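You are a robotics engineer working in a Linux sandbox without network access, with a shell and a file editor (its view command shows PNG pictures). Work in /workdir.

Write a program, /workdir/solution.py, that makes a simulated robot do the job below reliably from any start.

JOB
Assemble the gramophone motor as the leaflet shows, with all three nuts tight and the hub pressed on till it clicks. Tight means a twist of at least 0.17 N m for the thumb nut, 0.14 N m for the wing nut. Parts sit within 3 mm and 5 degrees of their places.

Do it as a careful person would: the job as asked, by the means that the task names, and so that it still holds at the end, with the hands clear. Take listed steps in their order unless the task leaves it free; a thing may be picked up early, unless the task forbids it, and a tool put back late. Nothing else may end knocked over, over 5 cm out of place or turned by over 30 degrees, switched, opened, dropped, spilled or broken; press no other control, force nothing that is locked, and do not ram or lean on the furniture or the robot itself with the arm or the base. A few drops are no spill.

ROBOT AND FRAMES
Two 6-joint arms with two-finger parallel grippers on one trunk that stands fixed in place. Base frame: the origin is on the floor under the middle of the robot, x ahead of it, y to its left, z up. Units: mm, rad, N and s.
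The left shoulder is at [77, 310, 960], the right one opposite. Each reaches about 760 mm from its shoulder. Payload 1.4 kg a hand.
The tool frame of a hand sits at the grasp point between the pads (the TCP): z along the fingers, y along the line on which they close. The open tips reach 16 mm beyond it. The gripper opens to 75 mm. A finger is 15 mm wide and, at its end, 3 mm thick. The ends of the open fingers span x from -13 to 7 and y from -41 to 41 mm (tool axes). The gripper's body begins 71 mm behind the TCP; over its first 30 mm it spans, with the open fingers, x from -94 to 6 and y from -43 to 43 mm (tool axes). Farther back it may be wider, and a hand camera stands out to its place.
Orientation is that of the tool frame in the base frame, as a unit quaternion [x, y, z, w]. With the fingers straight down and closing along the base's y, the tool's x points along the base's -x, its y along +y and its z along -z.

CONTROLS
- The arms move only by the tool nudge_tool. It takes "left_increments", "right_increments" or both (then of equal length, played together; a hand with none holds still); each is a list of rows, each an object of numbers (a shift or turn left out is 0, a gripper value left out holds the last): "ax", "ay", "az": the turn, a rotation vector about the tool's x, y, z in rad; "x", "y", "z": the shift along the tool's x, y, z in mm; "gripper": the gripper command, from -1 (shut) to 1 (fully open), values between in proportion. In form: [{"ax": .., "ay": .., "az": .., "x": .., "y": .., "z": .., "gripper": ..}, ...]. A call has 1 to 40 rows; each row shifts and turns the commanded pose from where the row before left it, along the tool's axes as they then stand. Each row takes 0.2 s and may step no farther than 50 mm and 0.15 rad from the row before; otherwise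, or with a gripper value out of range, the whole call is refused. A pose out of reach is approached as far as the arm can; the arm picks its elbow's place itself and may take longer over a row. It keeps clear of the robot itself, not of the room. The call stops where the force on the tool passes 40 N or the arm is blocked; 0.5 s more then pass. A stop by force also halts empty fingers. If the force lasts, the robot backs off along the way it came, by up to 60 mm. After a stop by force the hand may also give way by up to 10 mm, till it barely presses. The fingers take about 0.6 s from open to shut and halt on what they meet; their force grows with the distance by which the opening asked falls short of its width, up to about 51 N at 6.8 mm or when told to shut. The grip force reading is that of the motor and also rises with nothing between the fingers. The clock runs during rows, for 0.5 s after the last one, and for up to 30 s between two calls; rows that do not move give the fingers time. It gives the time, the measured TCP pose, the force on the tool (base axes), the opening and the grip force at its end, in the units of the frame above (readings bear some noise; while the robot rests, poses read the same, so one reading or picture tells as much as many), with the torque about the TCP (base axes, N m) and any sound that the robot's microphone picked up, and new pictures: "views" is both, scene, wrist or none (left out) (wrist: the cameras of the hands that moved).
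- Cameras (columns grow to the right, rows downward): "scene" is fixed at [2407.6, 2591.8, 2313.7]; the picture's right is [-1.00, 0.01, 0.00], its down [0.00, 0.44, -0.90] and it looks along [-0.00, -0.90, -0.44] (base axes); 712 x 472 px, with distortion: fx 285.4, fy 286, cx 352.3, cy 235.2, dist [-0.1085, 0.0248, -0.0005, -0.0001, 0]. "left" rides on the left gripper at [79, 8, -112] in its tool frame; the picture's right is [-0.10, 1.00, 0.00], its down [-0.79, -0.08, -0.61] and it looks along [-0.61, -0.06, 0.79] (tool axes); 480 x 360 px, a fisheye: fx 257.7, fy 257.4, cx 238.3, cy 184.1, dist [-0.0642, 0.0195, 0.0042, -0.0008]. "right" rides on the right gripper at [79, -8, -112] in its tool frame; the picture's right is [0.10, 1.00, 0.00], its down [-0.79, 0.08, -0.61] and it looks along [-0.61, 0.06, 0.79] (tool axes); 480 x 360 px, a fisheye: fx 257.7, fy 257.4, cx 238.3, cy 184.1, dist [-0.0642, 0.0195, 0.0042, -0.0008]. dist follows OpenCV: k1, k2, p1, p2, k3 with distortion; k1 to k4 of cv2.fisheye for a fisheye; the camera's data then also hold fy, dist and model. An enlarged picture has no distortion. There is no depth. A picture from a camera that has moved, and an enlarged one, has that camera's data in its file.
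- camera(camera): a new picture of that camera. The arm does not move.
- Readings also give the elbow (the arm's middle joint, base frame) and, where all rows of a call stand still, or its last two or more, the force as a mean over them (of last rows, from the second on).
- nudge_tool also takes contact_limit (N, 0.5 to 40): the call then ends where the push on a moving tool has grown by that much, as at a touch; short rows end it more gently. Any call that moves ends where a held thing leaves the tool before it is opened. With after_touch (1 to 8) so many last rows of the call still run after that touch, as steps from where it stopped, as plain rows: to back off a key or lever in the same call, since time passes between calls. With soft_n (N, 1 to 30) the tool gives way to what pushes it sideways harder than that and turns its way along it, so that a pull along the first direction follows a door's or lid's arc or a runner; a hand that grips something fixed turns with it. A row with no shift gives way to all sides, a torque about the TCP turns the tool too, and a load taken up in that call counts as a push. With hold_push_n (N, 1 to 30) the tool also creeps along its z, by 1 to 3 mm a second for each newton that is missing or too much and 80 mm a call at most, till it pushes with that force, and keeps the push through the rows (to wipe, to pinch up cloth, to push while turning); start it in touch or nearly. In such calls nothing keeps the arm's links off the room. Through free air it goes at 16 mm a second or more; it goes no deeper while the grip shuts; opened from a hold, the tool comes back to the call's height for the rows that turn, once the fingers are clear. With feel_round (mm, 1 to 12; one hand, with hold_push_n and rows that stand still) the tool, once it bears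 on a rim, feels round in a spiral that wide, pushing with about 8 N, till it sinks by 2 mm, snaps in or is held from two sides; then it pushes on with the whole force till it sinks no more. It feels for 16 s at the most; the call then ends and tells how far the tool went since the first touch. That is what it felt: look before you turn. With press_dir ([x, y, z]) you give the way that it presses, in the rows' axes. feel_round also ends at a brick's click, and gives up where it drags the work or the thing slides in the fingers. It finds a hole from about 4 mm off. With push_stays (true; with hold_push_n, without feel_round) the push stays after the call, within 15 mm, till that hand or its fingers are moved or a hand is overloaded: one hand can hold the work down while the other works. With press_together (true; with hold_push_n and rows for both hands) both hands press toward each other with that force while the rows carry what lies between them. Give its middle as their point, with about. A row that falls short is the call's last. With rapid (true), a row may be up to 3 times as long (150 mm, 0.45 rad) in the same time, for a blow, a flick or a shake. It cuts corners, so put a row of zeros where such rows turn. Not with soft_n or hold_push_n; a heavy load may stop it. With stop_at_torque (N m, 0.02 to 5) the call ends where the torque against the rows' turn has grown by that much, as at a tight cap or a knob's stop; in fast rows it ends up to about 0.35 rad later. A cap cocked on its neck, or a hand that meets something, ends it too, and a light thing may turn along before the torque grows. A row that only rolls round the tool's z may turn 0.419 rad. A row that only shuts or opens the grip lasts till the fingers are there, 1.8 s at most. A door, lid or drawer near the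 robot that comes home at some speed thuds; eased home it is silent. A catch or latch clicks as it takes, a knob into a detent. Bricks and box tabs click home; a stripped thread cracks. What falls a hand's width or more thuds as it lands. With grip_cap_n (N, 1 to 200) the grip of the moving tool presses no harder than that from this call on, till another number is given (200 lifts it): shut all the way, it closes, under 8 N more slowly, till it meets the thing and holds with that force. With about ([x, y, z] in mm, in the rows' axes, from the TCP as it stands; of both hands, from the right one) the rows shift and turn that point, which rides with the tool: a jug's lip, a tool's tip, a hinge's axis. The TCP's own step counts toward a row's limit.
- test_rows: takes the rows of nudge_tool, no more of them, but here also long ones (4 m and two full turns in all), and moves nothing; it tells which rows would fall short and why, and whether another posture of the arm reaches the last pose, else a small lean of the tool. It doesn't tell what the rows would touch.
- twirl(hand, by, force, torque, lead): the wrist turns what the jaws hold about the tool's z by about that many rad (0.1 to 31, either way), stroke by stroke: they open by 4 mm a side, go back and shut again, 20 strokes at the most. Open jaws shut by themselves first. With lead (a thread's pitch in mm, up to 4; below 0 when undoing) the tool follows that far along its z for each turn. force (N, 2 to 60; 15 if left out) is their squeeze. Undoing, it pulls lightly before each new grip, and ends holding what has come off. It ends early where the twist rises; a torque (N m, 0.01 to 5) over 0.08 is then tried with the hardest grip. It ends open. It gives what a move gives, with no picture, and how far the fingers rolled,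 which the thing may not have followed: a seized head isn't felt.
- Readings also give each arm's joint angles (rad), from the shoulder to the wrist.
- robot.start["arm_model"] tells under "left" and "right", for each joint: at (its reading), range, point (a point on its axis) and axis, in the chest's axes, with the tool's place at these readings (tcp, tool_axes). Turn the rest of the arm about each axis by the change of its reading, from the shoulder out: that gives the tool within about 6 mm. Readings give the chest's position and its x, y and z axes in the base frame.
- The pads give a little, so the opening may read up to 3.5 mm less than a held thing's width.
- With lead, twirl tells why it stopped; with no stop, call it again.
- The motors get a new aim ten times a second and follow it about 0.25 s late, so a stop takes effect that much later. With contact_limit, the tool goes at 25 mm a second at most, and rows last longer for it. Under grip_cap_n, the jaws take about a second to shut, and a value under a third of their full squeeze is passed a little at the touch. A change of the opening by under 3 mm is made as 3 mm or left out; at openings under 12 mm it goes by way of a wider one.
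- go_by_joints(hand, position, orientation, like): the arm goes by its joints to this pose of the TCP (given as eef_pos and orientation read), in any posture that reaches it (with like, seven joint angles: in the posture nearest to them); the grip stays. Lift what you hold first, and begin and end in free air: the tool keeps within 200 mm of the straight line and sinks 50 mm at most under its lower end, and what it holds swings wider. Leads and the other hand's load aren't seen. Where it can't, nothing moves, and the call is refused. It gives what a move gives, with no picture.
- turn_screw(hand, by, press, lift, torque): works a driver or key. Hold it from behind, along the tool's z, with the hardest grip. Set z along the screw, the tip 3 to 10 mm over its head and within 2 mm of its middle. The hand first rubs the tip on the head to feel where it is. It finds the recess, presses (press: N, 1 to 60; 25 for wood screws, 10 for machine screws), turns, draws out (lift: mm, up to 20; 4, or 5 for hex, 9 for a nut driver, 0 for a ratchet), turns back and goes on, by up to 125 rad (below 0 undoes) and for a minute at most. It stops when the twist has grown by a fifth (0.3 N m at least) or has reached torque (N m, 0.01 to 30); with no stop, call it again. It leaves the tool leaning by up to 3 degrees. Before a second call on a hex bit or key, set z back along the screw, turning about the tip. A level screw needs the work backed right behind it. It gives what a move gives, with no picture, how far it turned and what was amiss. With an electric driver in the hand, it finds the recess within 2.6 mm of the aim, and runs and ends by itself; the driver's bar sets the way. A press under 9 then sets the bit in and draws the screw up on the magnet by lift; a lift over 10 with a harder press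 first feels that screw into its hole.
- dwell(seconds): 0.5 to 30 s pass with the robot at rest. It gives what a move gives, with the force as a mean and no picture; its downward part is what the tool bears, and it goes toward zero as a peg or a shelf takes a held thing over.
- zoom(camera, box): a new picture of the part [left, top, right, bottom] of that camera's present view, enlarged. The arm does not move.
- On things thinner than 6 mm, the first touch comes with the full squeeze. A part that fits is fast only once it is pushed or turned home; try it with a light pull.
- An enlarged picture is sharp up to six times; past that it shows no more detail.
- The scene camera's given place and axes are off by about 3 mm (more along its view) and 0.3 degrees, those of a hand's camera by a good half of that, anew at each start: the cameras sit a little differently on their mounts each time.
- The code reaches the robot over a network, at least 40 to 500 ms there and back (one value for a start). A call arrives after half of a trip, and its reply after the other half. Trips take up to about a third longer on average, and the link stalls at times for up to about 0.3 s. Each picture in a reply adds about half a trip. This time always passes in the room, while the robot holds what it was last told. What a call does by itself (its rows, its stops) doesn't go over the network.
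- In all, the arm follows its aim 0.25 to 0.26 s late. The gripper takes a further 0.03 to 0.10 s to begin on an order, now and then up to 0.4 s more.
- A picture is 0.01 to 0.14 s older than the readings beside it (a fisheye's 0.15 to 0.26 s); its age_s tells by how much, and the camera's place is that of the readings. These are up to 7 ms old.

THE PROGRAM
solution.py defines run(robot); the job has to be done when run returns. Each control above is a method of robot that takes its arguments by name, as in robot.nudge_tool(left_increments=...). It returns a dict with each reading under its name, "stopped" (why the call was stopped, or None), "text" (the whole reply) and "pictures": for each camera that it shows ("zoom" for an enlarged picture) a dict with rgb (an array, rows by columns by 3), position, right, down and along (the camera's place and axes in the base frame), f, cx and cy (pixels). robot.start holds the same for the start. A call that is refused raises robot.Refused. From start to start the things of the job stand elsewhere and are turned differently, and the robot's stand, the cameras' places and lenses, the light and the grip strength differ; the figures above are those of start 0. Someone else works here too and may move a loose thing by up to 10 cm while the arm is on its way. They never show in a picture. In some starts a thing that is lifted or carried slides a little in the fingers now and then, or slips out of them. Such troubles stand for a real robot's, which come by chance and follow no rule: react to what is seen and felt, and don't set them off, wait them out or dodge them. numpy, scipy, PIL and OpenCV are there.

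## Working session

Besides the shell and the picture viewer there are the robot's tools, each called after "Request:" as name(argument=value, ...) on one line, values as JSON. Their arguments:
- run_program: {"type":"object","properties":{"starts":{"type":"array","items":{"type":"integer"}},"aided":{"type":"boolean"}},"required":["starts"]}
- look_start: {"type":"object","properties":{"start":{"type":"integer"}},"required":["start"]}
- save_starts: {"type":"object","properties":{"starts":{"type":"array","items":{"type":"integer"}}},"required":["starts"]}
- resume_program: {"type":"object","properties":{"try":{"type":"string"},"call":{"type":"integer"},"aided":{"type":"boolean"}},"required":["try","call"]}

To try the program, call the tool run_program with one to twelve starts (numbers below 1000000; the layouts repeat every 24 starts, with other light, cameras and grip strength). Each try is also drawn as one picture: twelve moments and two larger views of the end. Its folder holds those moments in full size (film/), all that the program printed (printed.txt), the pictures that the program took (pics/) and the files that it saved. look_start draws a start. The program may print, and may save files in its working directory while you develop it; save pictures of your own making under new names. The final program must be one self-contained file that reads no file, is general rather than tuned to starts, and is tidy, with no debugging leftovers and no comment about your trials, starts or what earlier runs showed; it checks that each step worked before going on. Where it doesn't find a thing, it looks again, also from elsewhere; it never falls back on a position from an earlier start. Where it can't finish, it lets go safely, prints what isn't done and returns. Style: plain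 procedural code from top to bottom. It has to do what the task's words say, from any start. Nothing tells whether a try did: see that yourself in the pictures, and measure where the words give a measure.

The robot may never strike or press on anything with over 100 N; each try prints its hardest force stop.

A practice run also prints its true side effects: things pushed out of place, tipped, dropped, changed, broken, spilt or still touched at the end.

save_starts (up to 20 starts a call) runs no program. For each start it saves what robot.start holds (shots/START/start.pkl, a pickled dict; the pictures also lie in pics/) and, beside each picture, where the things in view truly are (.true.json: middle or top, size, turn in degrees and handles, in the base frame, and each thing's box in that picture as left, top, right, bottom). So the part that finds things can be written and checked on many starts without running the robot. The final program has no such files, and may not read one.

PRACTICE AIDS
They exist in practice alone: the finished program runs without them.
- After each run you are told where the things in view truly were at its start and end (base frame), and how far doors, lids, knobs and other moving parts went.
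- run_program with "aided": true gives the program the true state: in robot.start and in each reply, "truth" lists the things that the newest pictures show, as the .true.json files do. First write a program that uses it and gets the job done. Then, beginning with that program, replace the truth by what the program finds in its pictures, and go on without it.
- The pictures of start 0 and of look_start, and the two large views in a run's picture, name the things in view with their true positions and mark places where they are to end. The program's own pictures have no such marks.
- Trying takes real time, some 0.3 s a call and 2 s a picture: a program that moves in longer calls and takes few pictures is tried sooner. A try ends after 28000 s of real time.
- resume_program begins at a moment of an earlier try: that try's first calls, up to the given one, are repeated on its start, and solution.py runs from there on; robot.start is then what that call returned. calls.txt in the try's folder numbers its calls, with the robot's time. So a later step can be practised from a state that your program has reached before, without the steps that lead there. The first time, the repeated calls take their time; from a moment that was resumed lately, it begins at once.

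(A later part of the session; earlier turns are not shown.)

```bash
cd /workdir && wc -l src/*.py && grep -E "DROP|BRIDGE|PLAN|AFTER" runs/049_*/printed.txt | cut -c1-220 | head -60
```

```text
   139 src/10_math.py
   197 src/20_solids.py
   192 src/25_things.py
   212 src/30_vision.py
   409 src/40_arm.py
    99 src/50_survey.py
   339 src/55_finding.py
   338 src/60_grips.py
   370 src/70_handling.py
    96 src/75_fastening.py
   113 src/80_job.py
    95 src/base0.py
   198 src/devhook.py
   149 src/eng0.py
    21 src/exp1.py
    31 src/exp10.py
    13 src/exp11.py
    18 src/exp12.py
    21 src/exp13.py
    36 src/exp14.py
    32 src/exp15.py
    41 src/exp16.py
    32 src/exp17.py
    52 src/exp18.py
    26 src/exp19.py
    28 src/exp2.py
    15 src/exp20.py
    22 src/exp21.py
    18 src/exp22.py
     1 src/exp23.py
    44 src/exp24.py
     9 src/exp25.py
    29 src/exp26.py
    28 src/exp3.py
    32 src/exp4.py
    21 src/exp5.py
    58 src/exp6.py
    28 src/exp7.py
    17 src/exp8.py
    20 src/exp9.py
     1 src/first.py
     1 src/full.py
  3641 total
runs/049_start107/printed.txt:[89 t=251 r=353/173] PLAN bridge left cost 1.5 leans 10 10 from [  9.63 270.51  19.5 ] w40 to SEAT
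runs/049_start107/printed.txt:[98 t=270 r=372/192] DROP [ 29.58 265.    60.  ]
runs/049_start107/printed.txt:[110 t=288 r=391/206] ov[55, 56, 57] BRIDGE at 31,266 score 0.64 pins 0.17 nopins 0.08 [ 29.9 266.8  20.6] head -1 tilt 2 TRUE [ 31. 266.  19.] d [ 1. -1. -2.] yaw -91.0 tilt 0
runs/049_start107/printed.txt:[110 t=288 r=391/206] AFTER SLIP bridge False
runs/049_start107/printed.txt:[110 t=288 r=391/206] PLAN bridge left cost 2.0 leans 10 10 from [ 29.94 266.83  19.59] w40 to SEAT
runs/049_start107/printed.txt:[122 t=310 r=415/229] DROP [  6.96 247.26 110.  ]
runs/049_start107/printed.txt:[140 t=337 r=440/249] ov[62, 63, 64] BRIDGE at 9,249 score 0.59 pins 0.18 nopins 0.03 [  7.3 250.8  19.4] head -1 tilt 1 TRUE [  8. 249.  19.] d [ 1. -2. -0.] yaw -91.0 tilt 0
runs/049_start107/printed.txt:[140 t=337 r=440/249] AFTER SLIP bridge False
runs/049_start107/printed.txt:[140 t=337 r=440/249] PLAN bridge left cost 1.5 leans 10 10 from [  7.32 250.85  19.36] w40 to SEAT
runs/049_start107/printed.txt:[150 t=357 r=464/273] DROP [  5.43 186.97 125.  ]
runs/049_start107/printed.txt:[162 t=375 r=485/289] ov[69, 70, 71] BRIDGE at 7,186 score 0.59 pins 0.08 nopins 0.03 [ 54.6 186.8  17.1] head 15 tilt 26 TRUE [ 51. 184.   8.] d [-4. -3. -9.] yaw -74.0 tilt 154
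runs/049_start107/printed.txt:[168 t=387 r=499/298] ov[72, 73, 74] BRIDGE at -63,186 score 0.38 pins 0.05 nopins 0.04 [-161.3  241.7   17.5] head 180 tilt 12 TRUE [ 51. 184.   8.] d [212. -58. -10.] yaw -74.0 tilt 154
runs/049_start107/printed.txt:[174 t=400 r=513/307] ov[75, 76, 77] BRIDGE at 7,266 score 0.57 pins 0.05 nopins 0.01 [ 54.5 187.4  17.6] head 16 tilt 27 TRUE [ 51. 184.   8.] d [ -3.  -3. -10.] yaw -74.0 tilt 154
runs/049_start107/printed.txt:[180 t=413 r=526/317] ov[78, 79, 80] BRIDGE at 7,106 score 0.61 pins 0.04 nopins 0.02 [ 54.3 187.   18. ] head 16 tilt 27 TRUE [ 51. 184.   8.] d [ -3.  -3. -10.] yaw -74.0 tilt 154
runs/049_start107/printed.txt:[186 t=425 r=540/325] ov[81, 82, 83] BRIDGE at 10,270 score 0.58 pins 0.05 nopins 0.02 [ 55.  187.3  16.8] head 15 tilt 26 TRUE [ 51. 184.   8.] d [-4. -3. -9.] yaw -74.0 tilt 154
runs/049_start107/printed.txt:[192 t=439 r=553/334] ov[84, 85, 86] BRIDGE at -110,220 score 0.30 pins 0.07 nopins 0.02 [-165.1  262.2   32.5] head 0 tilt 2 TRUE [ 51. 184.   8.] d [216. -78. -25.] yaw -74.0 tilt 154
runs/049_start107/printed.txt:[198 t=452 r=566/343] ov[87, 88, 89] BRIDGE at 140,80 score 0.32 pins 0.11 nopins 0.06 [189.2  86.8  43.4] head -5 tilt 7 TRUE [ 51. 184.   8.] d [-138.   97.  -35.] yaw -74.0 tilt 154
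runs/049_start107/printed.txt:[204 t=464 r=579/352] ov[90, 91, 92] BRIDGE at 170,280 score 0.25 pins 0.03 nopins 0.11 [179.  251.  149.6] head 59 tilt 15 TRUE [ 51. 184.   8.] d [-128.  -67. -142.] yaw -74.0 tilt 154
runs/049_start107/printed.txt:[210 t=477 r=593/361] ov[93, 94, 95] BRIDGE at -110,30 score 0.31 pins 0.12 nopins 0.16 [-46.    3.9  45.9] head 1 tilt 17 TRUE [ 51. 184.   8.] d [ 97. 180. -38.] yaw -74.0 tilt 154
runs/049_start107/printed.txt:[216 t=490 r=606/370] ov[96, 97, 98] BRIDGE at -90,370 score 0.40 pins 0.03 nopins 0.05 [-161.2  299.1   23.1] head 0 tilt 8 TRUE [ 51. 184.   8.] d [ 212. -115.  -15.] yaw -74.0 tilt 154
runs/049_start107/printed.txt:[222 t=503 r=618/378] ov[99, 100, 101] BRIDGE at 90,400 score 0.19 pins 0.07 nopins 0.09 [151.5 324.8  58.5] head -174 tilt 56 TRUE [ 51. 184.   8.] d [-101. -141.  -51.] yaw -74.0 tilt 154
runs/049_start107/printed.txt:[229 t=518 r=633/389] ov[102, 103, 104] BRIDGE at -110,-30 score 0.34 pins 0.09 nopins 0.04 [-166.   -22.6   -5.4] head -0 tilt 6 TRUE [ 51. 184.   8.] d [217. 207.  13.] yaw -74.0 tilt 154
runs/049_start107/printed.txt:[235 t=531 r=646/398] ov[105, 106, 107] BRIDGE at 140,-90 score 0.30 pins 0.07 nopins 0.16 [160.4 -47.4  54.9] head -175 tilt 10 TRUE [ 51. 184.   8.] d [-109.  231.  -47.] yaw -74.0 tilt 15
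runs/049_start107/printed.txt:[241 t=544 r=658/407] ov[108, 109, 110] BRIDGE at -110,-230 score 0.34 pins 0.08 nopins 0.04 [-165.3 -157.    34.1] head -0 tilt 3 TRUE [ 51. 184.   8.] d [216. 341. -26.] yaw -74.0 tilt 154
runs/049_start107/printed.txt:[247 t=556 r=672/416] ov[111, 112, 113] BRIDGE at 65,-260 score 0.28 pins 0.13 nopins 0.08 [  10.  -272.    32.1] head 0 tilt 23 TRUE [ 51. 184.   8.] d [ 41. 456. -24.] yaw -74.0 tilt 154
runs/049_start107/printed.txt:[253 t=570 r=685/426] ov[114, 115, 116] BRIDGE at 200,-330 score 0.22 pins 0.07 nopins 0.02 [ 226.3 -355.   138.5] head 64 tilt 31 TRUE [ 51. 184.   8.] d [-175.  539. -131.] yaw -74.0 tilt 
runs/049_start107/printed.txt:[259 t=582 r=699/435] ov[117, 118, 119] BRIDGE at -90,-370 score 0.37 pins 0.03 nopins 0.04 [-163.  -305.2   16.4] head -0 tilt 9 TRUE [ 51. 184.   8.] d [214. 489.  -8.] yaw -74.0 tilt 154
runs/049_start155/printed.txt:[83 t=212 r=302/150] PLAN bridge left cost 1.5 leans 10 10 from [  9.79 271.43  19.5 ] w40 to SEAT
runs/049_start155/printed.txt:[93 t=229 r=319/166] DROP [ 24.86 265.    60.  ]
runs/049_start155/printed.txt:[111 t=253 r=344/186] ov[52, 53, 54] BRIDGE at 23,265 score 0.67 pins 0.18 nopins 0.02 [ 22.8 268.   18.6] head 3 tilt 1 TRUE [ 23. 266.  19.] d [ 0. -2.  0.] yaw -87.0 tilt 0
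runs/049_start155/printed.txt:[111 t=253 r=344/186] AFTER SLIP bridge False
runs/049_start155/printed.txt:[111 t=253 r=344/186] PLAN bridge left cost 2.5 leans 10 10 from [ 22.76 268.03  18.6 ] w40 to SEAT
runs/049_start155/printed.txt:[121 t=272 r=364/206] DROP [ 24.99 236.08 110.  ]
runs/049_start155/printed.txt:[133 t=289 r=382/220] ov[59, 60, 61] BRIDGE at 26,237 score 0.67 pins 0.16 nopins 0.04 [ 24.7 239.   19.1] head -12 tilt 0 TRUE [ 25. 238.  19.] d [ 0. -1. -0.] yaw -102.0 tilt 0
runs/049_start155/printed.txt:[133 t=289 r=382/220] AFTER SLIP bridge False
runs/049_start155/printed.txt:[133 t=289 r=382/220] PLAN bridge left cost 2.3 leans 10 10 from [ 24.67 239.    19.14] w40 to SEAT
runs/049_start155/printed.txt:[143 t=308 r=403/240] DROP [ 26.59 181.65 125.  ]
runs/049_start155/printed.txt:[155 t=325 r=420/253] ov[66, 67, 68] BRIDGE at 29,182 score 0.67 pins 0.19 nopins 0.03 [ 30.1 183.5  22. ] head 4 tilt 4 TRUE [ 31. 182.  21.] d [ 1. -1. -1.] yaw -87.0 tilt 4
runs/049_start155/printed.txt:[155 t=325 r=420/253] AFTER SLIP bridge False
runs/049_start155/printed.txt:[155 t=325 r=421/253] PLAN bridge left cost 1.8 leans 19 15 from [ 30.07 183.48  22.05] w40 to SEAT
runs/049_start155/printed.txt:[166 t=347 r=448/280] DROP [ 27.66  15.49 125.  ]
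runs/049_start155/printed.txt:[176 t=359 r=463/291] ov[72, 73, 74] BRIDGE at 29,13 score 0.67 pins 0.21 nopins 0.07 [30.8 13.6 23. ] head 1 tilt 4 TRUE [29. 13. 25.] d [-2. -1.  2.] yaw -89.0 tilt 0
runs/049_start155/printed.txt:[176 t=359 r=463/291] AFTER SLIP bridge False
runs/049_start155/printed.txt:[176 t=359 r=463/291] PLAN bridge NONE [30.8 13.6 23. ] head 1 tilt 4 TRUE [29. 13. 25.] d [-2. -1.  2.] yaw -89.0 tilt 0
runs/049_start167/printed.txt:[81 t=170 r=251/125] PLAN bridge left cost 2.3 leans 25 25 from [  8.36 271.54  19.5 ] w40 to SEAT
runs/049_start167/printed.txt:[90 t=184 r=270/143] DROP [ 16.11 265.    60.  ]
runs/049_start167/printed.txt:[108 t=207 r=296/162] ov[51, 52, 53] BRIDGE at 16,264 score 0.65 pins 0.16 nopins 0.05 [ 18.1 260.4  17.4] head -21 tilt 2 TRUE [ 19. 259.  19.] d [ 1. -1.  2.] yaw -112.0 tilt 0
runs/049_start167/printed.txt:[108 t=207 r=296/162] AFTER SLIP bridge False
runs/049_start167/printed.txt:[108 t=207 r=296/162] PLAN bridge left cost 3.7 leans 25 25 from [ 18.09 260.44  17.39] w40 to SEAT
runs/049_start167/printed.txt:[118 t=227 r=322/188] DROP [  3.56 243.4  110.  ]
runs/049_start167/printed.txt:[136 t=250 r=347/206] ov[58, 59, 60] BRIDGE at 5,245 score 0.63 pins 0.16 nopins 0.02 [  4.9 246.6  16.8] head -9 tilt 2 TRUE [  5. 245.  19.] d [ 0. -2.  2.] yaw -99.0 tilt 0
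runs/049_start167/printed.txt:[136 t=250 r=347/206] AFTER SLIP bridge False
runs/049_start167/printed.txt:[136 t=250 r=347/206] PLAN bridge left cost 2.4 leans 26 25 from [  4.89 246.63  16.83] w40 to SEAT
runs/049_start167/printed.txt:[147 t=270 r=373/232] DROP [  8.16 206.68 125.  ]
runs/049_start167/printed.txt:[159 t=286 r=390/245] ov[65, 66, 67] BRIDGE at 8,207 score 0.65 pins 0.20 nopins 0.06 [ 46.3 216.6  11.1] head 35 tilt 2 TRUE [ 47. 217.  12.] d [1. 0. 1.] yaw -55.0 tilt 2
runs/049_start167/printed.txt:[159 t=286 r=390/245] AFTER SLIP bridge False
runs/049_start167/printed.txt:[159 t=286 r=390/245] PLAN bridge left cost 4.9 leans 39 40 from [ 46.35 216.63  11.63] w40 to SEAT
runs/049_start167/printed.txt:[169 t=305 r=418/272] DROP [  2.91 117.   125.  ]
runs/049_start167/printed.txt:[181 t=321 r=435/286] ov[72, 73, 74] BRIDGE at 3,118 score 0.46 pins 0.11 nopins 0.16 [-36.6   7.5   6. ] head -0 tilt 16 TRUE [ 77. 102.   6.] d [114.  95.   0.] yaw -84.0 tilt 166
runs/049_start167/printed.txt:[187 t=332 r=447/294] ov[75, 76, 77] BRIDGE at -67,118 score 0.34 pins 0.03 nopins 0.02 [-165.1   74.6  -10.7] head 1 tilt 0 TRUE [ 77. 102.   6.] d [242.  27.  17.] yaw -84.0 tilt 166
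```

```bash
cd /workdir && cat src/80_job.py
```

```text
# ---------------------------------------------------------------- the job

def begin(robot):
    job.robot, job.held, job.clicked = robot, None, False
    note_reading(robot.start)
    job.aims = dict(job.read_poses)
    job.mounts = {hand: inv(job.aims[hand]) @ camera_pose(robot.start['pictures'][hand]) for hand in HANDS}
    job.lenses = {hand: dict(robot.start['pictures'][hand], rgb=None, mount=job.mounts[hand]) for hand in HANDS}
    job.parked = {hand: False for hand in HANDS}
    job.first_guess, job.errors, job.sights = shift(-450, 0, -750), np.zeros(54), []
    update_estimate(0)
    parts, stands = make_parts(), make_stands()
    job.parts, job.stands, job.things = list(parts), list(stands), {**parts, **stands}
    for name, m in (('bed', make_bed()), ('board', make_board()), ('unexplored', make_unexplored())):
        job.things[name] = SimpleNamespace(solid=m, pose=np.eye(4), fixed=name == 'bed')


def make_move(name, move):
    """Takes a part to a stop on the way, or onto its post. Tells whether it was left on the post."""
    hand, failures = move.hand, job.things[name].failures
    failures.append(move.start @ move.grip)         # a grip counts as failed till it has moved the part
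    if not take(name, move):
        return False
    if move.squeeze == LIGHT:
        pull(hand, (move.goal - move.start)[:3, 3])
        failures.clear()
        let_go(tool_pose(hand) @ job.held.pose)
        return False
    glide(hand, [tool_pose(hand), shift(0, 0, 45) @ tool_pose(hand)], stride=9)
    failures.clear()
    if move.rest is not None:
        set_down(move.goal)
        let_go(move.rest)
        return False
    job.clicked = False
    if not (put(name, move.goal) or put(name, move.goal)):
        lay_aside()
        return False
    if name == 'hub':
        press_home()
    let_go(move.goal)
    return True


def after_slip(name, move):
    """Frees the hand that has lost a part. Tells whether that was over its post; if not, finds it."""
    thing, held, job.held = job.things[name], job.held, None
    T = tool_pose(held.hand) @ held.pose
    open_and_leave(held.hand, held.width + 9)
    if over_post(thing, T):
        thing.pose = move.goal
    else:
        find_again(name, middle_of(thing.solid, T))
    return over_post(thing, T)


def is_seated(hand, name):
    """Looks at a part that was left on its post, and screws it down if it is a nut."""
    thing = job.things[name]
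    height = checked_height(hand, name, thing.thread + 2.5)
    if thing.thread and height is not None and height < thing.thread + 2.5:
        height = checked_height(screw_down(name), name, 3)
        if height is None or height > 4.5:
            raise Stuck(f'the {name} is tight, but not seen on its seat')
        return True
    if height is None:
        find_again(name, thing.seat[:3, 3])
        return False
    if name == 'hub' and not job.clicked:
        return False
    return height < 2.5 and (len(thing.likes) > 1 or abs(wrap(heading(thing.pose) - heading(thing.seat))) < 3.5 * DEG)


def fit_part(name):
    """Brings a part to its seat, move by move."""
    thing = job.things[name]
    for attempt in range(30):
        move = plan_move(name)
        if move is None:
            look_again(name, 0.5 * (-1) ** attempt)
            move = plan_move(name)
        if move is None:
            drag(name)
            continue
        try:
            on_post = make_move(name, move)
        except Slipped:
            on_post = after_slip(name, move)
        if on_post and is_seated(move.hand, name):
            thing.pose, thing.fixed = upright_on_seat(thing), True
            return
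    raise Stuck(f'the {name} could not be brought to its place')


def run(robot):
    begin(robot)
    troubles = Stuck, Slipped, robot.Refused
    try:
        survey()
        for name in job.parts:
            fit_part(name)
        print('The motor is assembled.')
    except troubles as trouble:
        print('Stopped:', trouble)
        print('Not done:', ', '.join(name for name in job.parts if not job.things[name].fixed))
    for last_step in [lay_aside] * (job.held is not None) + [lambda: park('left'), lambda: park('right')]:
        try:
            last_step()
        except troubles as trouble:
            job.held = None
            print('While clearing the hands:', trouble)
```

```bash
cd /workdir && grep -E "DROP|PLAN|AFTER" runs/049_start18/printed.txt | cut -c1-160 | head -20;  grep -E "BRIDGE" runs/049_start18/printed.txt | cut -c1-220 | head -6; cat src/55_finding.py
```

```text
[86 t=190 r=270/138] PLAN bridge left cost 1.3 leans 5 5 from [  8.04 269.67  19.5 ] w40 to SEAT
[95 t=205 r=288/156] DROP [  8.35 265.    60.  ]
[113 t=230 r=314/175] AFTER SLIP bridge False
[113 t=230 r=314/175] PLAN bridge left cost 1.3 leans 10 10 from [  9.3  268.23  18.51] w40 to SEAT
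[122 t=248 r=333/195] DROP [ 18.18 239.46 110.  ]
[140 t=272 r=358/214] AFTER SLIP bridge False
[140 t=272 r=359/214] PLAN bridge left cost 1.3 leans 5 5 from [ 16.16 241.44  17.97] w40 to SEAT
[150 t=292 r=382/237] DROP [ 24.12 206.02 125.  ]
[180 t=344 r=438/277] AFTER SLIP bridge False
[180 t=344 r=438/277] PLAN bridge left cost 2.2 leans 9 5 from [ 31.74 208.29  18.5 ] w40 to SEAT
[191 t=365 r=469/307] DROP [ 19.48  20.21 125.  ]
[113 t=230 r=314/175] ov[56, 57, 58] BRIDGE at 9,266 score 0.58 pins 0.20 nopins 0.03 [  9.3 268.2  18.5] head 10 tilt 2 TRUE [ 13. 267.  19.] d [ 4. -1.  0.] yaw -81.0 tilt 0
[140 t=272 r=358/214] ov[63, 64, 65] BRIDGE at 18,240 score 0.59 pins 0.17 nopins 0.03 [ 16.2 241.4  18. ] head -1 tilt 1 TRUE [ 19. 240.  19.] d [ 3. -1.  1.] yaw -91.0 tilt 0
[162 t=308 r=400/251] ov[70, 71, 72] BRIDGE at 25,207 score 0.56 pins 0.09 nopins 0.03 [ 29. 209.  19.] head -2 tilt 7 TRUE [ 33. 209.  19.] d [ 4. -0.  0.] yaw -93.0 tilt 4
[168 t=320 r=413/260] ov[73, 74, 75] BRIDGE at -45,207 score 0.61 pins 0.09 nopins 0.00 [ 28.3 209.5  19.1] head -4 tilt 5 TRUE [ 33. 209.  19.] d [ 5. -1. -0.] yaw -93.0 tilt 4
[174 t=332 r=425/268] ov[76, 77, 78] BRIDGE at 25,287 score 0.57 pins 0.11 nopins 0.02 [ 29.  208.5  18.9] head -2 tilt 5 TRUE [ 33. 209.  19.] d [4. 0. 0.] yaw -93.0 tilt 4
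[180 t=344 r=438/277] ov[79, 80, 81] BRIDGE at 25,127 score 0.67 pins 0.14 nopins 0.03 [ 31.7 208.3  18. ] head -3 tilt 4 TRUE [ 33. 209.  19.] d [1. 1. 1.] yaw -93.0 tilt 4


# ---------------------------------------------------------------- finding things

BENCH = (-182.0, 330.0, -480.0, 480.0)
LOOKOUTS = [(65, -260), (-110, -230), (-110, -30), (140, 80), (170, 280), (10, 270), (-110, 220), (-110, 30),
            (-90, -370), (-90, 370), (140, -90), (200, -330), (90, 400)]
PLATES = ('board', 'bed', 'peg board', 'bridge rest', 'bridge')      # a part may fall on top of these
SURE, LIKELY, POSSIBLE = 0.42, 0.24, 0.15                            # merits of a fit


def find_stand(name):
    """Finds the leaflet, the peg board or the bridge's rest, with the parts that are on it."""
    stand = job.things[name]
    group = joined([(stand.solid, np.eye(4))] + [(job.things[part].solid, T) for part, T in stand.load.items()])
    x, y, level = stand.region
    guesses = [shift(x + dx, y + dy, level) @ spin(yaw) for dx in (-70, 0, 70) for dy in (-70, 0, 70)
               for yaw in np.arange(-15, 16, 3) * DEG]
    for turn, dx, dy in ((0, 0, 0), (0.5, -40, 0), (-0.5, 0, 60), (0, -60, -60)):
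        look_over(stand.hand, stand.lookout[0] + dx, stand.lookout[1] + dy, turn, stand.lookout[2])
        view = wide_look(stand.hand)
        spread, blockers = (20, 20, 3, 0.01, 0.01, 0.1), [(assembly(), np.eye(4))]
        found = [grounded_at(view, T, level) for T in sweep(view, group, guesses, 50, 2.5, blockers)[:6]]
        result = best_fit([view], group, found, spread, search=6, blockers=blockers)
        result = fit([view], group, grounded_at(view, result.pose, level), spread, search=3, blockers=blockers)
        if result.score > 0.4:
            stand.pose = grounded_at(view, result.pose, level)
            for part, T in stand.load.items():
                job.things[part].pose = stand.pose @ T
            return True
    return False


def grounded_at(view, T, level):
    """The upright pose on a level that looks most like T."""
    return pose(p=on_level(view, project(view, T[:3, 3]), level)) @ spin(heading(T))


def known_shapes(margin, without=(), plates=True):
    """The things whose place is known, swollen by a margin; with their flat tops or without."""
    shapes = []
    for name, thing in job.things.items():
        if thing.pose is not None and name not in ('board', *without):
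            m = swollen(thing.solid, margin)
            m.hulls = m.hulls[1:] if name in PLATES and not plates else m.hulls
            shapes.append((m, thing.pose))
    return shapes


def odd_spots(view, on_plates):
    """Places on the bench that show edges of more than one direction and are not a known thing's,
    the plainest first."""
    step = 2.0
    grid = np.stack(np.meshgrid(np.arange(*BENCH[:2], step), np.arange(*BENCH[2:], step), BOARD_TOP, indexing='ij'), -1)[:, :, 0]
    pixels = project(view, grid).astype(np.float32)
    free = (np.linalg.norm(grid - view.camera[:3, 3], axis=2) < 430) & (cv2.remap(view.keep, pixels, None, cv2.INTER_NEAREST) > 0)
    free[free] = in_sight(view, grid[free], known_shapes(3, plates=not on_plates))
    free = cv2.erode(free.astype(np.uint8), np.ones((5, 5)))
    plan = cv2.remap(np.log(view.smooth + 30), pixels, None, cv2.INTER_LINEAR)
    gx, gy = (cv2.Sobel(plan, -1, dx, 1 - dx, scale=0.125) * free[..., None] for dx in (1, 0))
    xx, xy, yy = (cv2.GaussianBlur(product.sum(2), (0, 0), 4) for product in (gx * gx, gx * gy, gy * gy))
    odd = np.sqrt(np.maximum((xx + yy) / 2 - np.hypot((xx - yy) / 2, xy), 0))
    peaks = (odd == cv2.dilate(odd, np.ones((13, 13)))) & (odd > 0.07)
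    corners = np.vstack([on_level(view, project(view, apply(T, corners_of(m))), BOARD_TOP) for m, T in standing_things()])
    apart = np.linalg.norm(grid[peaks][:, None] - corners, axis=2).min(1)
    return grid[peaks][np.argsort(-odd[peaks] * np.clip(apart / 20, 0.3, 1))]


def floors_for(names):
    """Two reliefs of the other things: a part that lies on them keeps over the first and meets the second."""
    return [relief(standing_things(['unexplored', *names]), margin) for margin in (-7, 4)]


def way_to_floor(m, T, ray, floors):
    """How far the solid has to move along the ray to neither stick in the floor nor hang over it."""
    steps = np.arange(-60, 60, 0.5)
    points = apply(T, np.vstack([corners_of(m), m.edges[::8, POINT]])) + steps[:, None, None] * ray
    steps = steps[(clearance(floors[0], points) > -0.3) & (clearance(floors[1], points) < 0.3)]
    return min(steps, key=abs, default=60.0)


def nearest_like(thing, A, B):
    """Of the poses in which a part looks as at A, the one that is turned least from B."""
    A = max((A @ like for like in thing.likes), key=lambda T: np.trace(T[:3, :3].T @ B[:3, :3]))
    return pose(turn_onto(B[:3, 2], A[:3, 2]) @ B[:3, :3], A[:3, 3]) if is_round(thing) else A


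def alike(thing, A, B, distance, angle):
    if np.linalg.norm(middle_of(thing.solid, A) - middle_of(thing.solid, B)) > distance:
        return False
    return np.linalg.norm(untwist(nearest_like(thing, A, B) @ inv(B))[3:]) < angle


def candidates(view, name, middle, any_way, floors):
    """Poses around a point in which the part's outline suits the picture: as it was last seen and as
    it lies on a level floor or, with any_way, tipped over a step and turned any way."""
    thing, blockers, found = job.things[name], blockers_of(name), []
    m, ray, size = thing.solid, unit(middle - view.camera[:3, 3]), size_of(thing.solid)

    def add(turns, count, **options):
        poses = [pose(R, middle - middle_of(m, pose(R))) for R in turns]
        poses = sweep(view, m, poses, 14 + size / 3, size / 55, blockers, **options)
        found.extend(islice((T for T in poses if not any(alike(thing, T, other, 5, 0.25) for other in found)), count))

    if not any_way:
        if thing.pose is not None:
            found.append(sweep(view, m, [thing.pose], 8, size / 55, blockers)[0])
            add([thing.pose[:3, :3]], 1)
        for side, _ in rests(name):
            count = 1 if is_round(thing) and abs(side[2]) > 0.99 else int(max(36, size / 2))
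            add([rot(2 * np.pi * i / count * UP) @ turn_onto(side, -UP) for i in range(count)], 1)
        return found
    around = spokes(np.arange(24) * np.pi / 12)
    uphill = level_under(floors[1], middle + (size / 3 + 14) * around) @ around
    if is_round(thing) and np.linalg.norm(uphill) > 10:
        for flat in (0, np.pi):
            add([rot((flat + tilt) * unit(np.cross(uphill, UP))) for tilt in np.arange(10, 70, 4) * DEG], 2)
    if is_round(thing):
        sides = spokes(np.arange(0.1, np.pi, 0.17))[:, [1, 2, 0]]
    else:
        levels = (np.arange(120) + 0.5) / 60 - 1
        sides = spokes(np.arange(120) * 2.4) * np.sqrt(1 - levels ** 2)[:, None] + np.outer(levels, UP)
    add([turn_onto(side, -ray) for side in sides], 3 if is_round(thing) else 5, rolls=np.arange(30) * np.pi / 15)
    return found


def rested(view, name, T, floors):
    """Fits of a part near the pose T: as it is, and settled on a side. The merit counts how likely it lies so."""
    thing, blockers, results = job.things[name], blockers_of(name), []
    m, middle, side = thing.solid, middle_of(thing.solid, T), settled(thing, -T[2, :3])
    ray, uneven = unit(middle - view.camera[:3, 3]), np.ptp(level_under(floors[1], apply(T, corners_of(m)))) > 5
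    ways = [(T, 0.15, -0.05 if uneven else -0.2)]
    if angle_between(side, -T[2, :3]) < 0.5:
        flat = turned(T, turn_onto(T[:3, :3] @ side, -UP), middle)
        shaky = not any(slant > 0 and same_side(thing, side, rest) for rest, slant in rests(name))
        ways.append((flat, 0.01, -0.08 * shaky) if abs(side[2]) > 0.99 else (flat, 0.03, -0.02 - 0.08 * shaky))
    for start, tilt, bonus in ways:
        result = fit([view], m, start, (8, 8, 8, tilt, tilt, 0.2), search=1.5, blockers=blockers)
        step = way_to_floor(m, result.pose, ray, floors)
        result.pose, result.name = pose(p=(step - np.clip(0.4 * step, -2, 2)) * ray) @ result.pose, name
        result.merit = result.score + bonus - 0.03 * (T[2, 2] < -0.5) - (step / 45) ** 2
        results.append(result)
    return results


def without_others(view, names, stray):
    """The view without the other known things, except within stray mm of where a named part was last seen."""
    coarse = np.indices(np.array(view.keep.shape[::-1]) // 4).reshape(2, -1).T * 4 + 1.5
    ends = on_level(view, coarse, TABLE_TOP - 5)
    clear = in_sight(view, ends, known_shapes(2, names, plates=False))
    for thing in (job.things[name] for name in names):
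        if thing.pose is not None:
            clear |= in_sight(view, ends) & behind(view, swollen(thing.solid, stray), thing.pose, ends)
    clear = cv2.resize(clear.reshape(view.keep.shape[1] // 4, -1).T.astype(np.float32), view.keep.shape[::-1])
    return SimpleNamespace(**{**vars(view), 'keep': view.keep * clear})


def recognise(view, names, spot, stray=10):
    """The best fit of any of the named parts that lies at the spot, or None.
    A fit counts for less where it leaves edges close around it unexplained."""
    eye, floors, results = view.camera[:3, 3], floors_for(names), []
    longest = max(42, *(job.things[name].longest + 12 for name in names))
    view, pixels = without_lines(without_others(view, names, stray), longest / pixel_size(view, spot))
    marks = on_level(view, pixels, TABLE_TOP - 5)
    marks = marks[in_sight(view, marks, known_shapes(4, names))]
    sight_line = eye + np.arange(70, 1500)[:, None] * unit(spot - eye)
    drops = sight_line[:, 2] - np.minimum(level_under(floors[0], sight_line), 105)
    for any_way in (False, True):
        for name in names:
            m = job.things[name].solid
            middle = sight_line[np.argmax(drops < min(size_of(m) / 6, 15))]
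            for T in candidates(view, name, middle, any_way, floors):
                rough = fit([view], m, T, (10, 10, 8, 0.3, 0.3, 0.3), search=size_of(m) / 25, blockers=blockers_of(name))
                for result in rested(view, name, rough.pose, floors) if rough.score > 0.2 else []:
                    inner, outer = (behind(view, swollen(m, by), result.pose, marks) for by in (3.5, 14))
                    unexplained = (outer & ~inner).sum()
                    result.merit -= 0.6 * unexplained / (unexplained + max(inner.sum(), 3 * result.found) + 20)
                    result.middle = middle_of(m, result.pose)
                    if not any(touches(other, apply(inv(at), [result.middle]), 2) for other, at in known_shapes(0, names)):
                        results.append(result)
        if any(result.merit > SURE + 0.06 for result in results):
            break
    return max(results, key=lambda result: result.merit, default=None)


def identify(hand, names, spot, stray=10):
    """Looks closely at a spot. Gives the fit of the named part that may lie there, or None."""
    view = look(hand, spot, max(size_of(job.things[name].solid) for name in names) + 25 + 2 * stray)
    result = recognise(view, names, spot, stray)
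    return result if result is not None and result.merit > POSSIBLE else None


def nearer_hand(x, y):
    return min(HANDS, key=lambda hand: np.hypot(*apply(job.bases[hand], shoulder(hand))[:2] - (x, y)))


def second_look(names, point, turn, stray=10):
    """Looks at a point from close by, turned so far from the arm's direction. Gives what is seen, or None."""
    hand = nearer_hand(*point[:2])
    look_over(hand, *point[:2], turn * HANDS[hand], 200, max(point[2] - 20, BOARD_TOP))
    result = identify(hand, names, point, stray)
    return result if result is not None and result.merit > LIKELY else None


def search(names, lookouts, on_plates):
    """Looks for loose parts from one lookout after another, and then from other sides. What is not
    plain at first sight is looked at again."""
    for turn, distance in ((0, 290), (0.7, 250), (-0.7, 250)):
        looked_at = np.zeros((0, 3))
        for x, y in lookouts:
            hand, doubts = nearer_hand(x, y), []
            look_over(hand, x, y, turn, distance)
            view = wide_look(hand)
            for spot in odd_spots(view, on_plates)[:8]:
                fresh = (np.linalg.norm(looked_at - spot, axis=1) < 14).sum() < 2
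                if unknown(names) and fresh and in_sight(view, spot[None], known_shapes(8, plates=not on_plates))[0]:
                    looked_at, result = np.vstack([looked_at, spot]), identify(hand, unknown(names), spot)
                    if result is not None and result.merit > SURE:
                        job.things[result.name].pose = result.pose
                    elif result is not None and all(np.linalg.norm(result.middle - other.middle) > 15 for other in doubts):
                        doubts.append(result)
            for doubt in sorted(doubts, key=lambda doubt: -doubt.merit):
                if unknown(names) and not any(touches(m, apply(inv(T), [doubt.middle]), 2) for m, T in known_shapes(0)):
                    result = second_look(unknown(names), doubt.middle, 0.6 - turn)
                    if result is not None and (result.merit > SURE or np.linalg.norm(result.middle - doubt.middle) < 15):
                        job.things[result.name].pose = result.pose
            if not unknown(names):
                return
    raise Stuck('not found: ' + ', '.join(unknown(names)))


def unknown(names):
    return [name for name in names if job.things[name].pose is None]


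def stand_of(name):
    return next((stand for stand in job.stands if name in job.things[stand].load), None)


def find_on_top(name, point):
    """Looks from one side after another for a part that may have fallen onto the tall things under
    a point. Tells whether two looks show it in the same place."""
    thing, level = job.things[name], level_under(relief(standing_things([name]), 10), point)
    if level < BOARD_TOP + 30:
        return False
    middle, sights = np.r_[point[:2], min(point[2], level + 8)], []
    thing.pose = pose(p=middle - middle_of(thing.solid, np.eye(4)))
    for turn in (0, 0.6, -0.6, 1.2, -1.2, 0.3):
        result = second_look([name], middle_of(thing.solid, thing.pose), turn, stray=30)
        if result is not None:
            agreed = any(alike(thing, result.pose, sight.pose, 10, 0.4) for sight in sights)
            sights.append(result)
            thing.pose = (result if agreed else max(sights, key=lambda sight: sight.merit)).pose
            if agreed:
                return True
    return False


def bridge_in(views, x, y):
    """The best fit of the upright bridge near a place, to all the views. Its holes count fourfold."""
    m, blockers, spread, results = job.things['bridge'].solid, [(assembly(), np.eye(4))], (20, 20, 20, 0.2, 0.2, 0.2), []
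    m = with_edges(m, np.vstack([m.edges] + 3 * [m.edges[(abs(m.edges[:, :2]) < (15, 110)).all(1)]]))
    lies = [(10 + 116 * abs(pitch), pitch) for pitch in (0, 0.22, -0.22, 0.45, -0.45)] + [(100, 0)]
    guesses = [shift(x, y, level) @ spin(yaw) @ pose(rot([pitch, 0, 0]))
               for yaw in np.arange(0, 360, 4) * DEG for level, pitch in lies]
    for view in views:
        rough = best_fit([view], m, sweep(view, m, guesses, 110, 2.5, blockers)[:10], spread, search=8, blockers=blockers)
        for yaw in (0, np.pi):
            result = fit(views, m, rough.pose @ spin(yaw), spread, search=6, blockers=blockers)
            result.score = score_in(views, m, result.pose, blockers)
            results.append(result)
    return max(results, key=lambda result: result.score)


def score_in(views, m, T, blockers=()):
    return np.mean([fit([view], m, T, (2, 2, 2, 0.01, 0.01, 0.01), blockers=blockers).score for view in views])


def find_bridge(places):
    """Many edges are as straight as the bridge's, so views from three sides have to agree on it, and show its pins."""
    thing = job.things['bridge']
    pins = with_edges(thing.solid, thing.solid.edges[thing.solid.edges[:, 2] > 9])
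    for x, y in places:
        hand, views = nearer_hand(x, y), []
        for turn in (-0.6, 0, 0.6):
            look_over(hand, x, y, turn, 330)
            views.append(look(hand, (x, y, 20), 400))
        result = bridge_in(views, x, y)
        if result.score > 0.5 and np.hypot(*result.pose[:2, 3] - (x, y)) < 110 and score_in(views, pins, result.pose) > 0.12:
            thing.pose = result.pose
            return
    raise Stuck('the bridge was not found lying with its pins up')


def find_again(name, point):
    """Finds a part that is missed, beginning around the point where it was last known to be.
    A stand near that point may have moved as well, with the part or without it."""
    thing = job.things[name]
    for stand in ('peg board', 'bridge rest'):
        before, load = job.things[stand].pose, job.things[stand].load
        if np.linalg.norm(before[:2, 3] - point[:2]) < 220 and find_stand(stand):
            if name in load and np.linalg.norm(untwist(inv(before) @ job.things[stand].pose) * [1, 1, 1, 0, 0, 100]) > 12:
                return
        load.pop(name, None)
    if name != 'bridge' and find_on_top(name, point):
        return
    thing.pose = None
    places = [point[:2] + way for way in ((0, 0), (-70, 0), (0, 80), (0, -80))]
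    places += sorted(LOOKOUTS, key=lambda place: np.linalg.norm(place - point[:2]))
    if name == 'bridge':
        find_bridge(places)
    else:
        search([name], places, on_plates=True)


def look_again(name, turn):
    """Makes sure of how a part lies, from another side."""
    thing = job.things[name]
    middle = middle_of(thing.solid, thing.pose)
    result = None if name == 'bridge' else second_look([name], middle, turn)
    if result is None:
        find_again(name, middle)
    else:
        thing.pose = result.pose


def survey():
    """Learns the arms' errors and where everything lies."""
    for hand in HANDS:
        calibrate(hand)
        for name in job.stands:
            if job.things[name].hand == hand and not find_stand(name):
                raise Stuck(f'the {name} was not found')
    search(unknown(job.parts), LOOKOUTS, on_plates=False)
    del job.things['unexplored']
    left, right = job.things['left thumb nut'], job.things['right thumb nut']
    left.pose, right.pose = sorted([left.pose, right.pose], key=lambda T: -T[1, 3])
```

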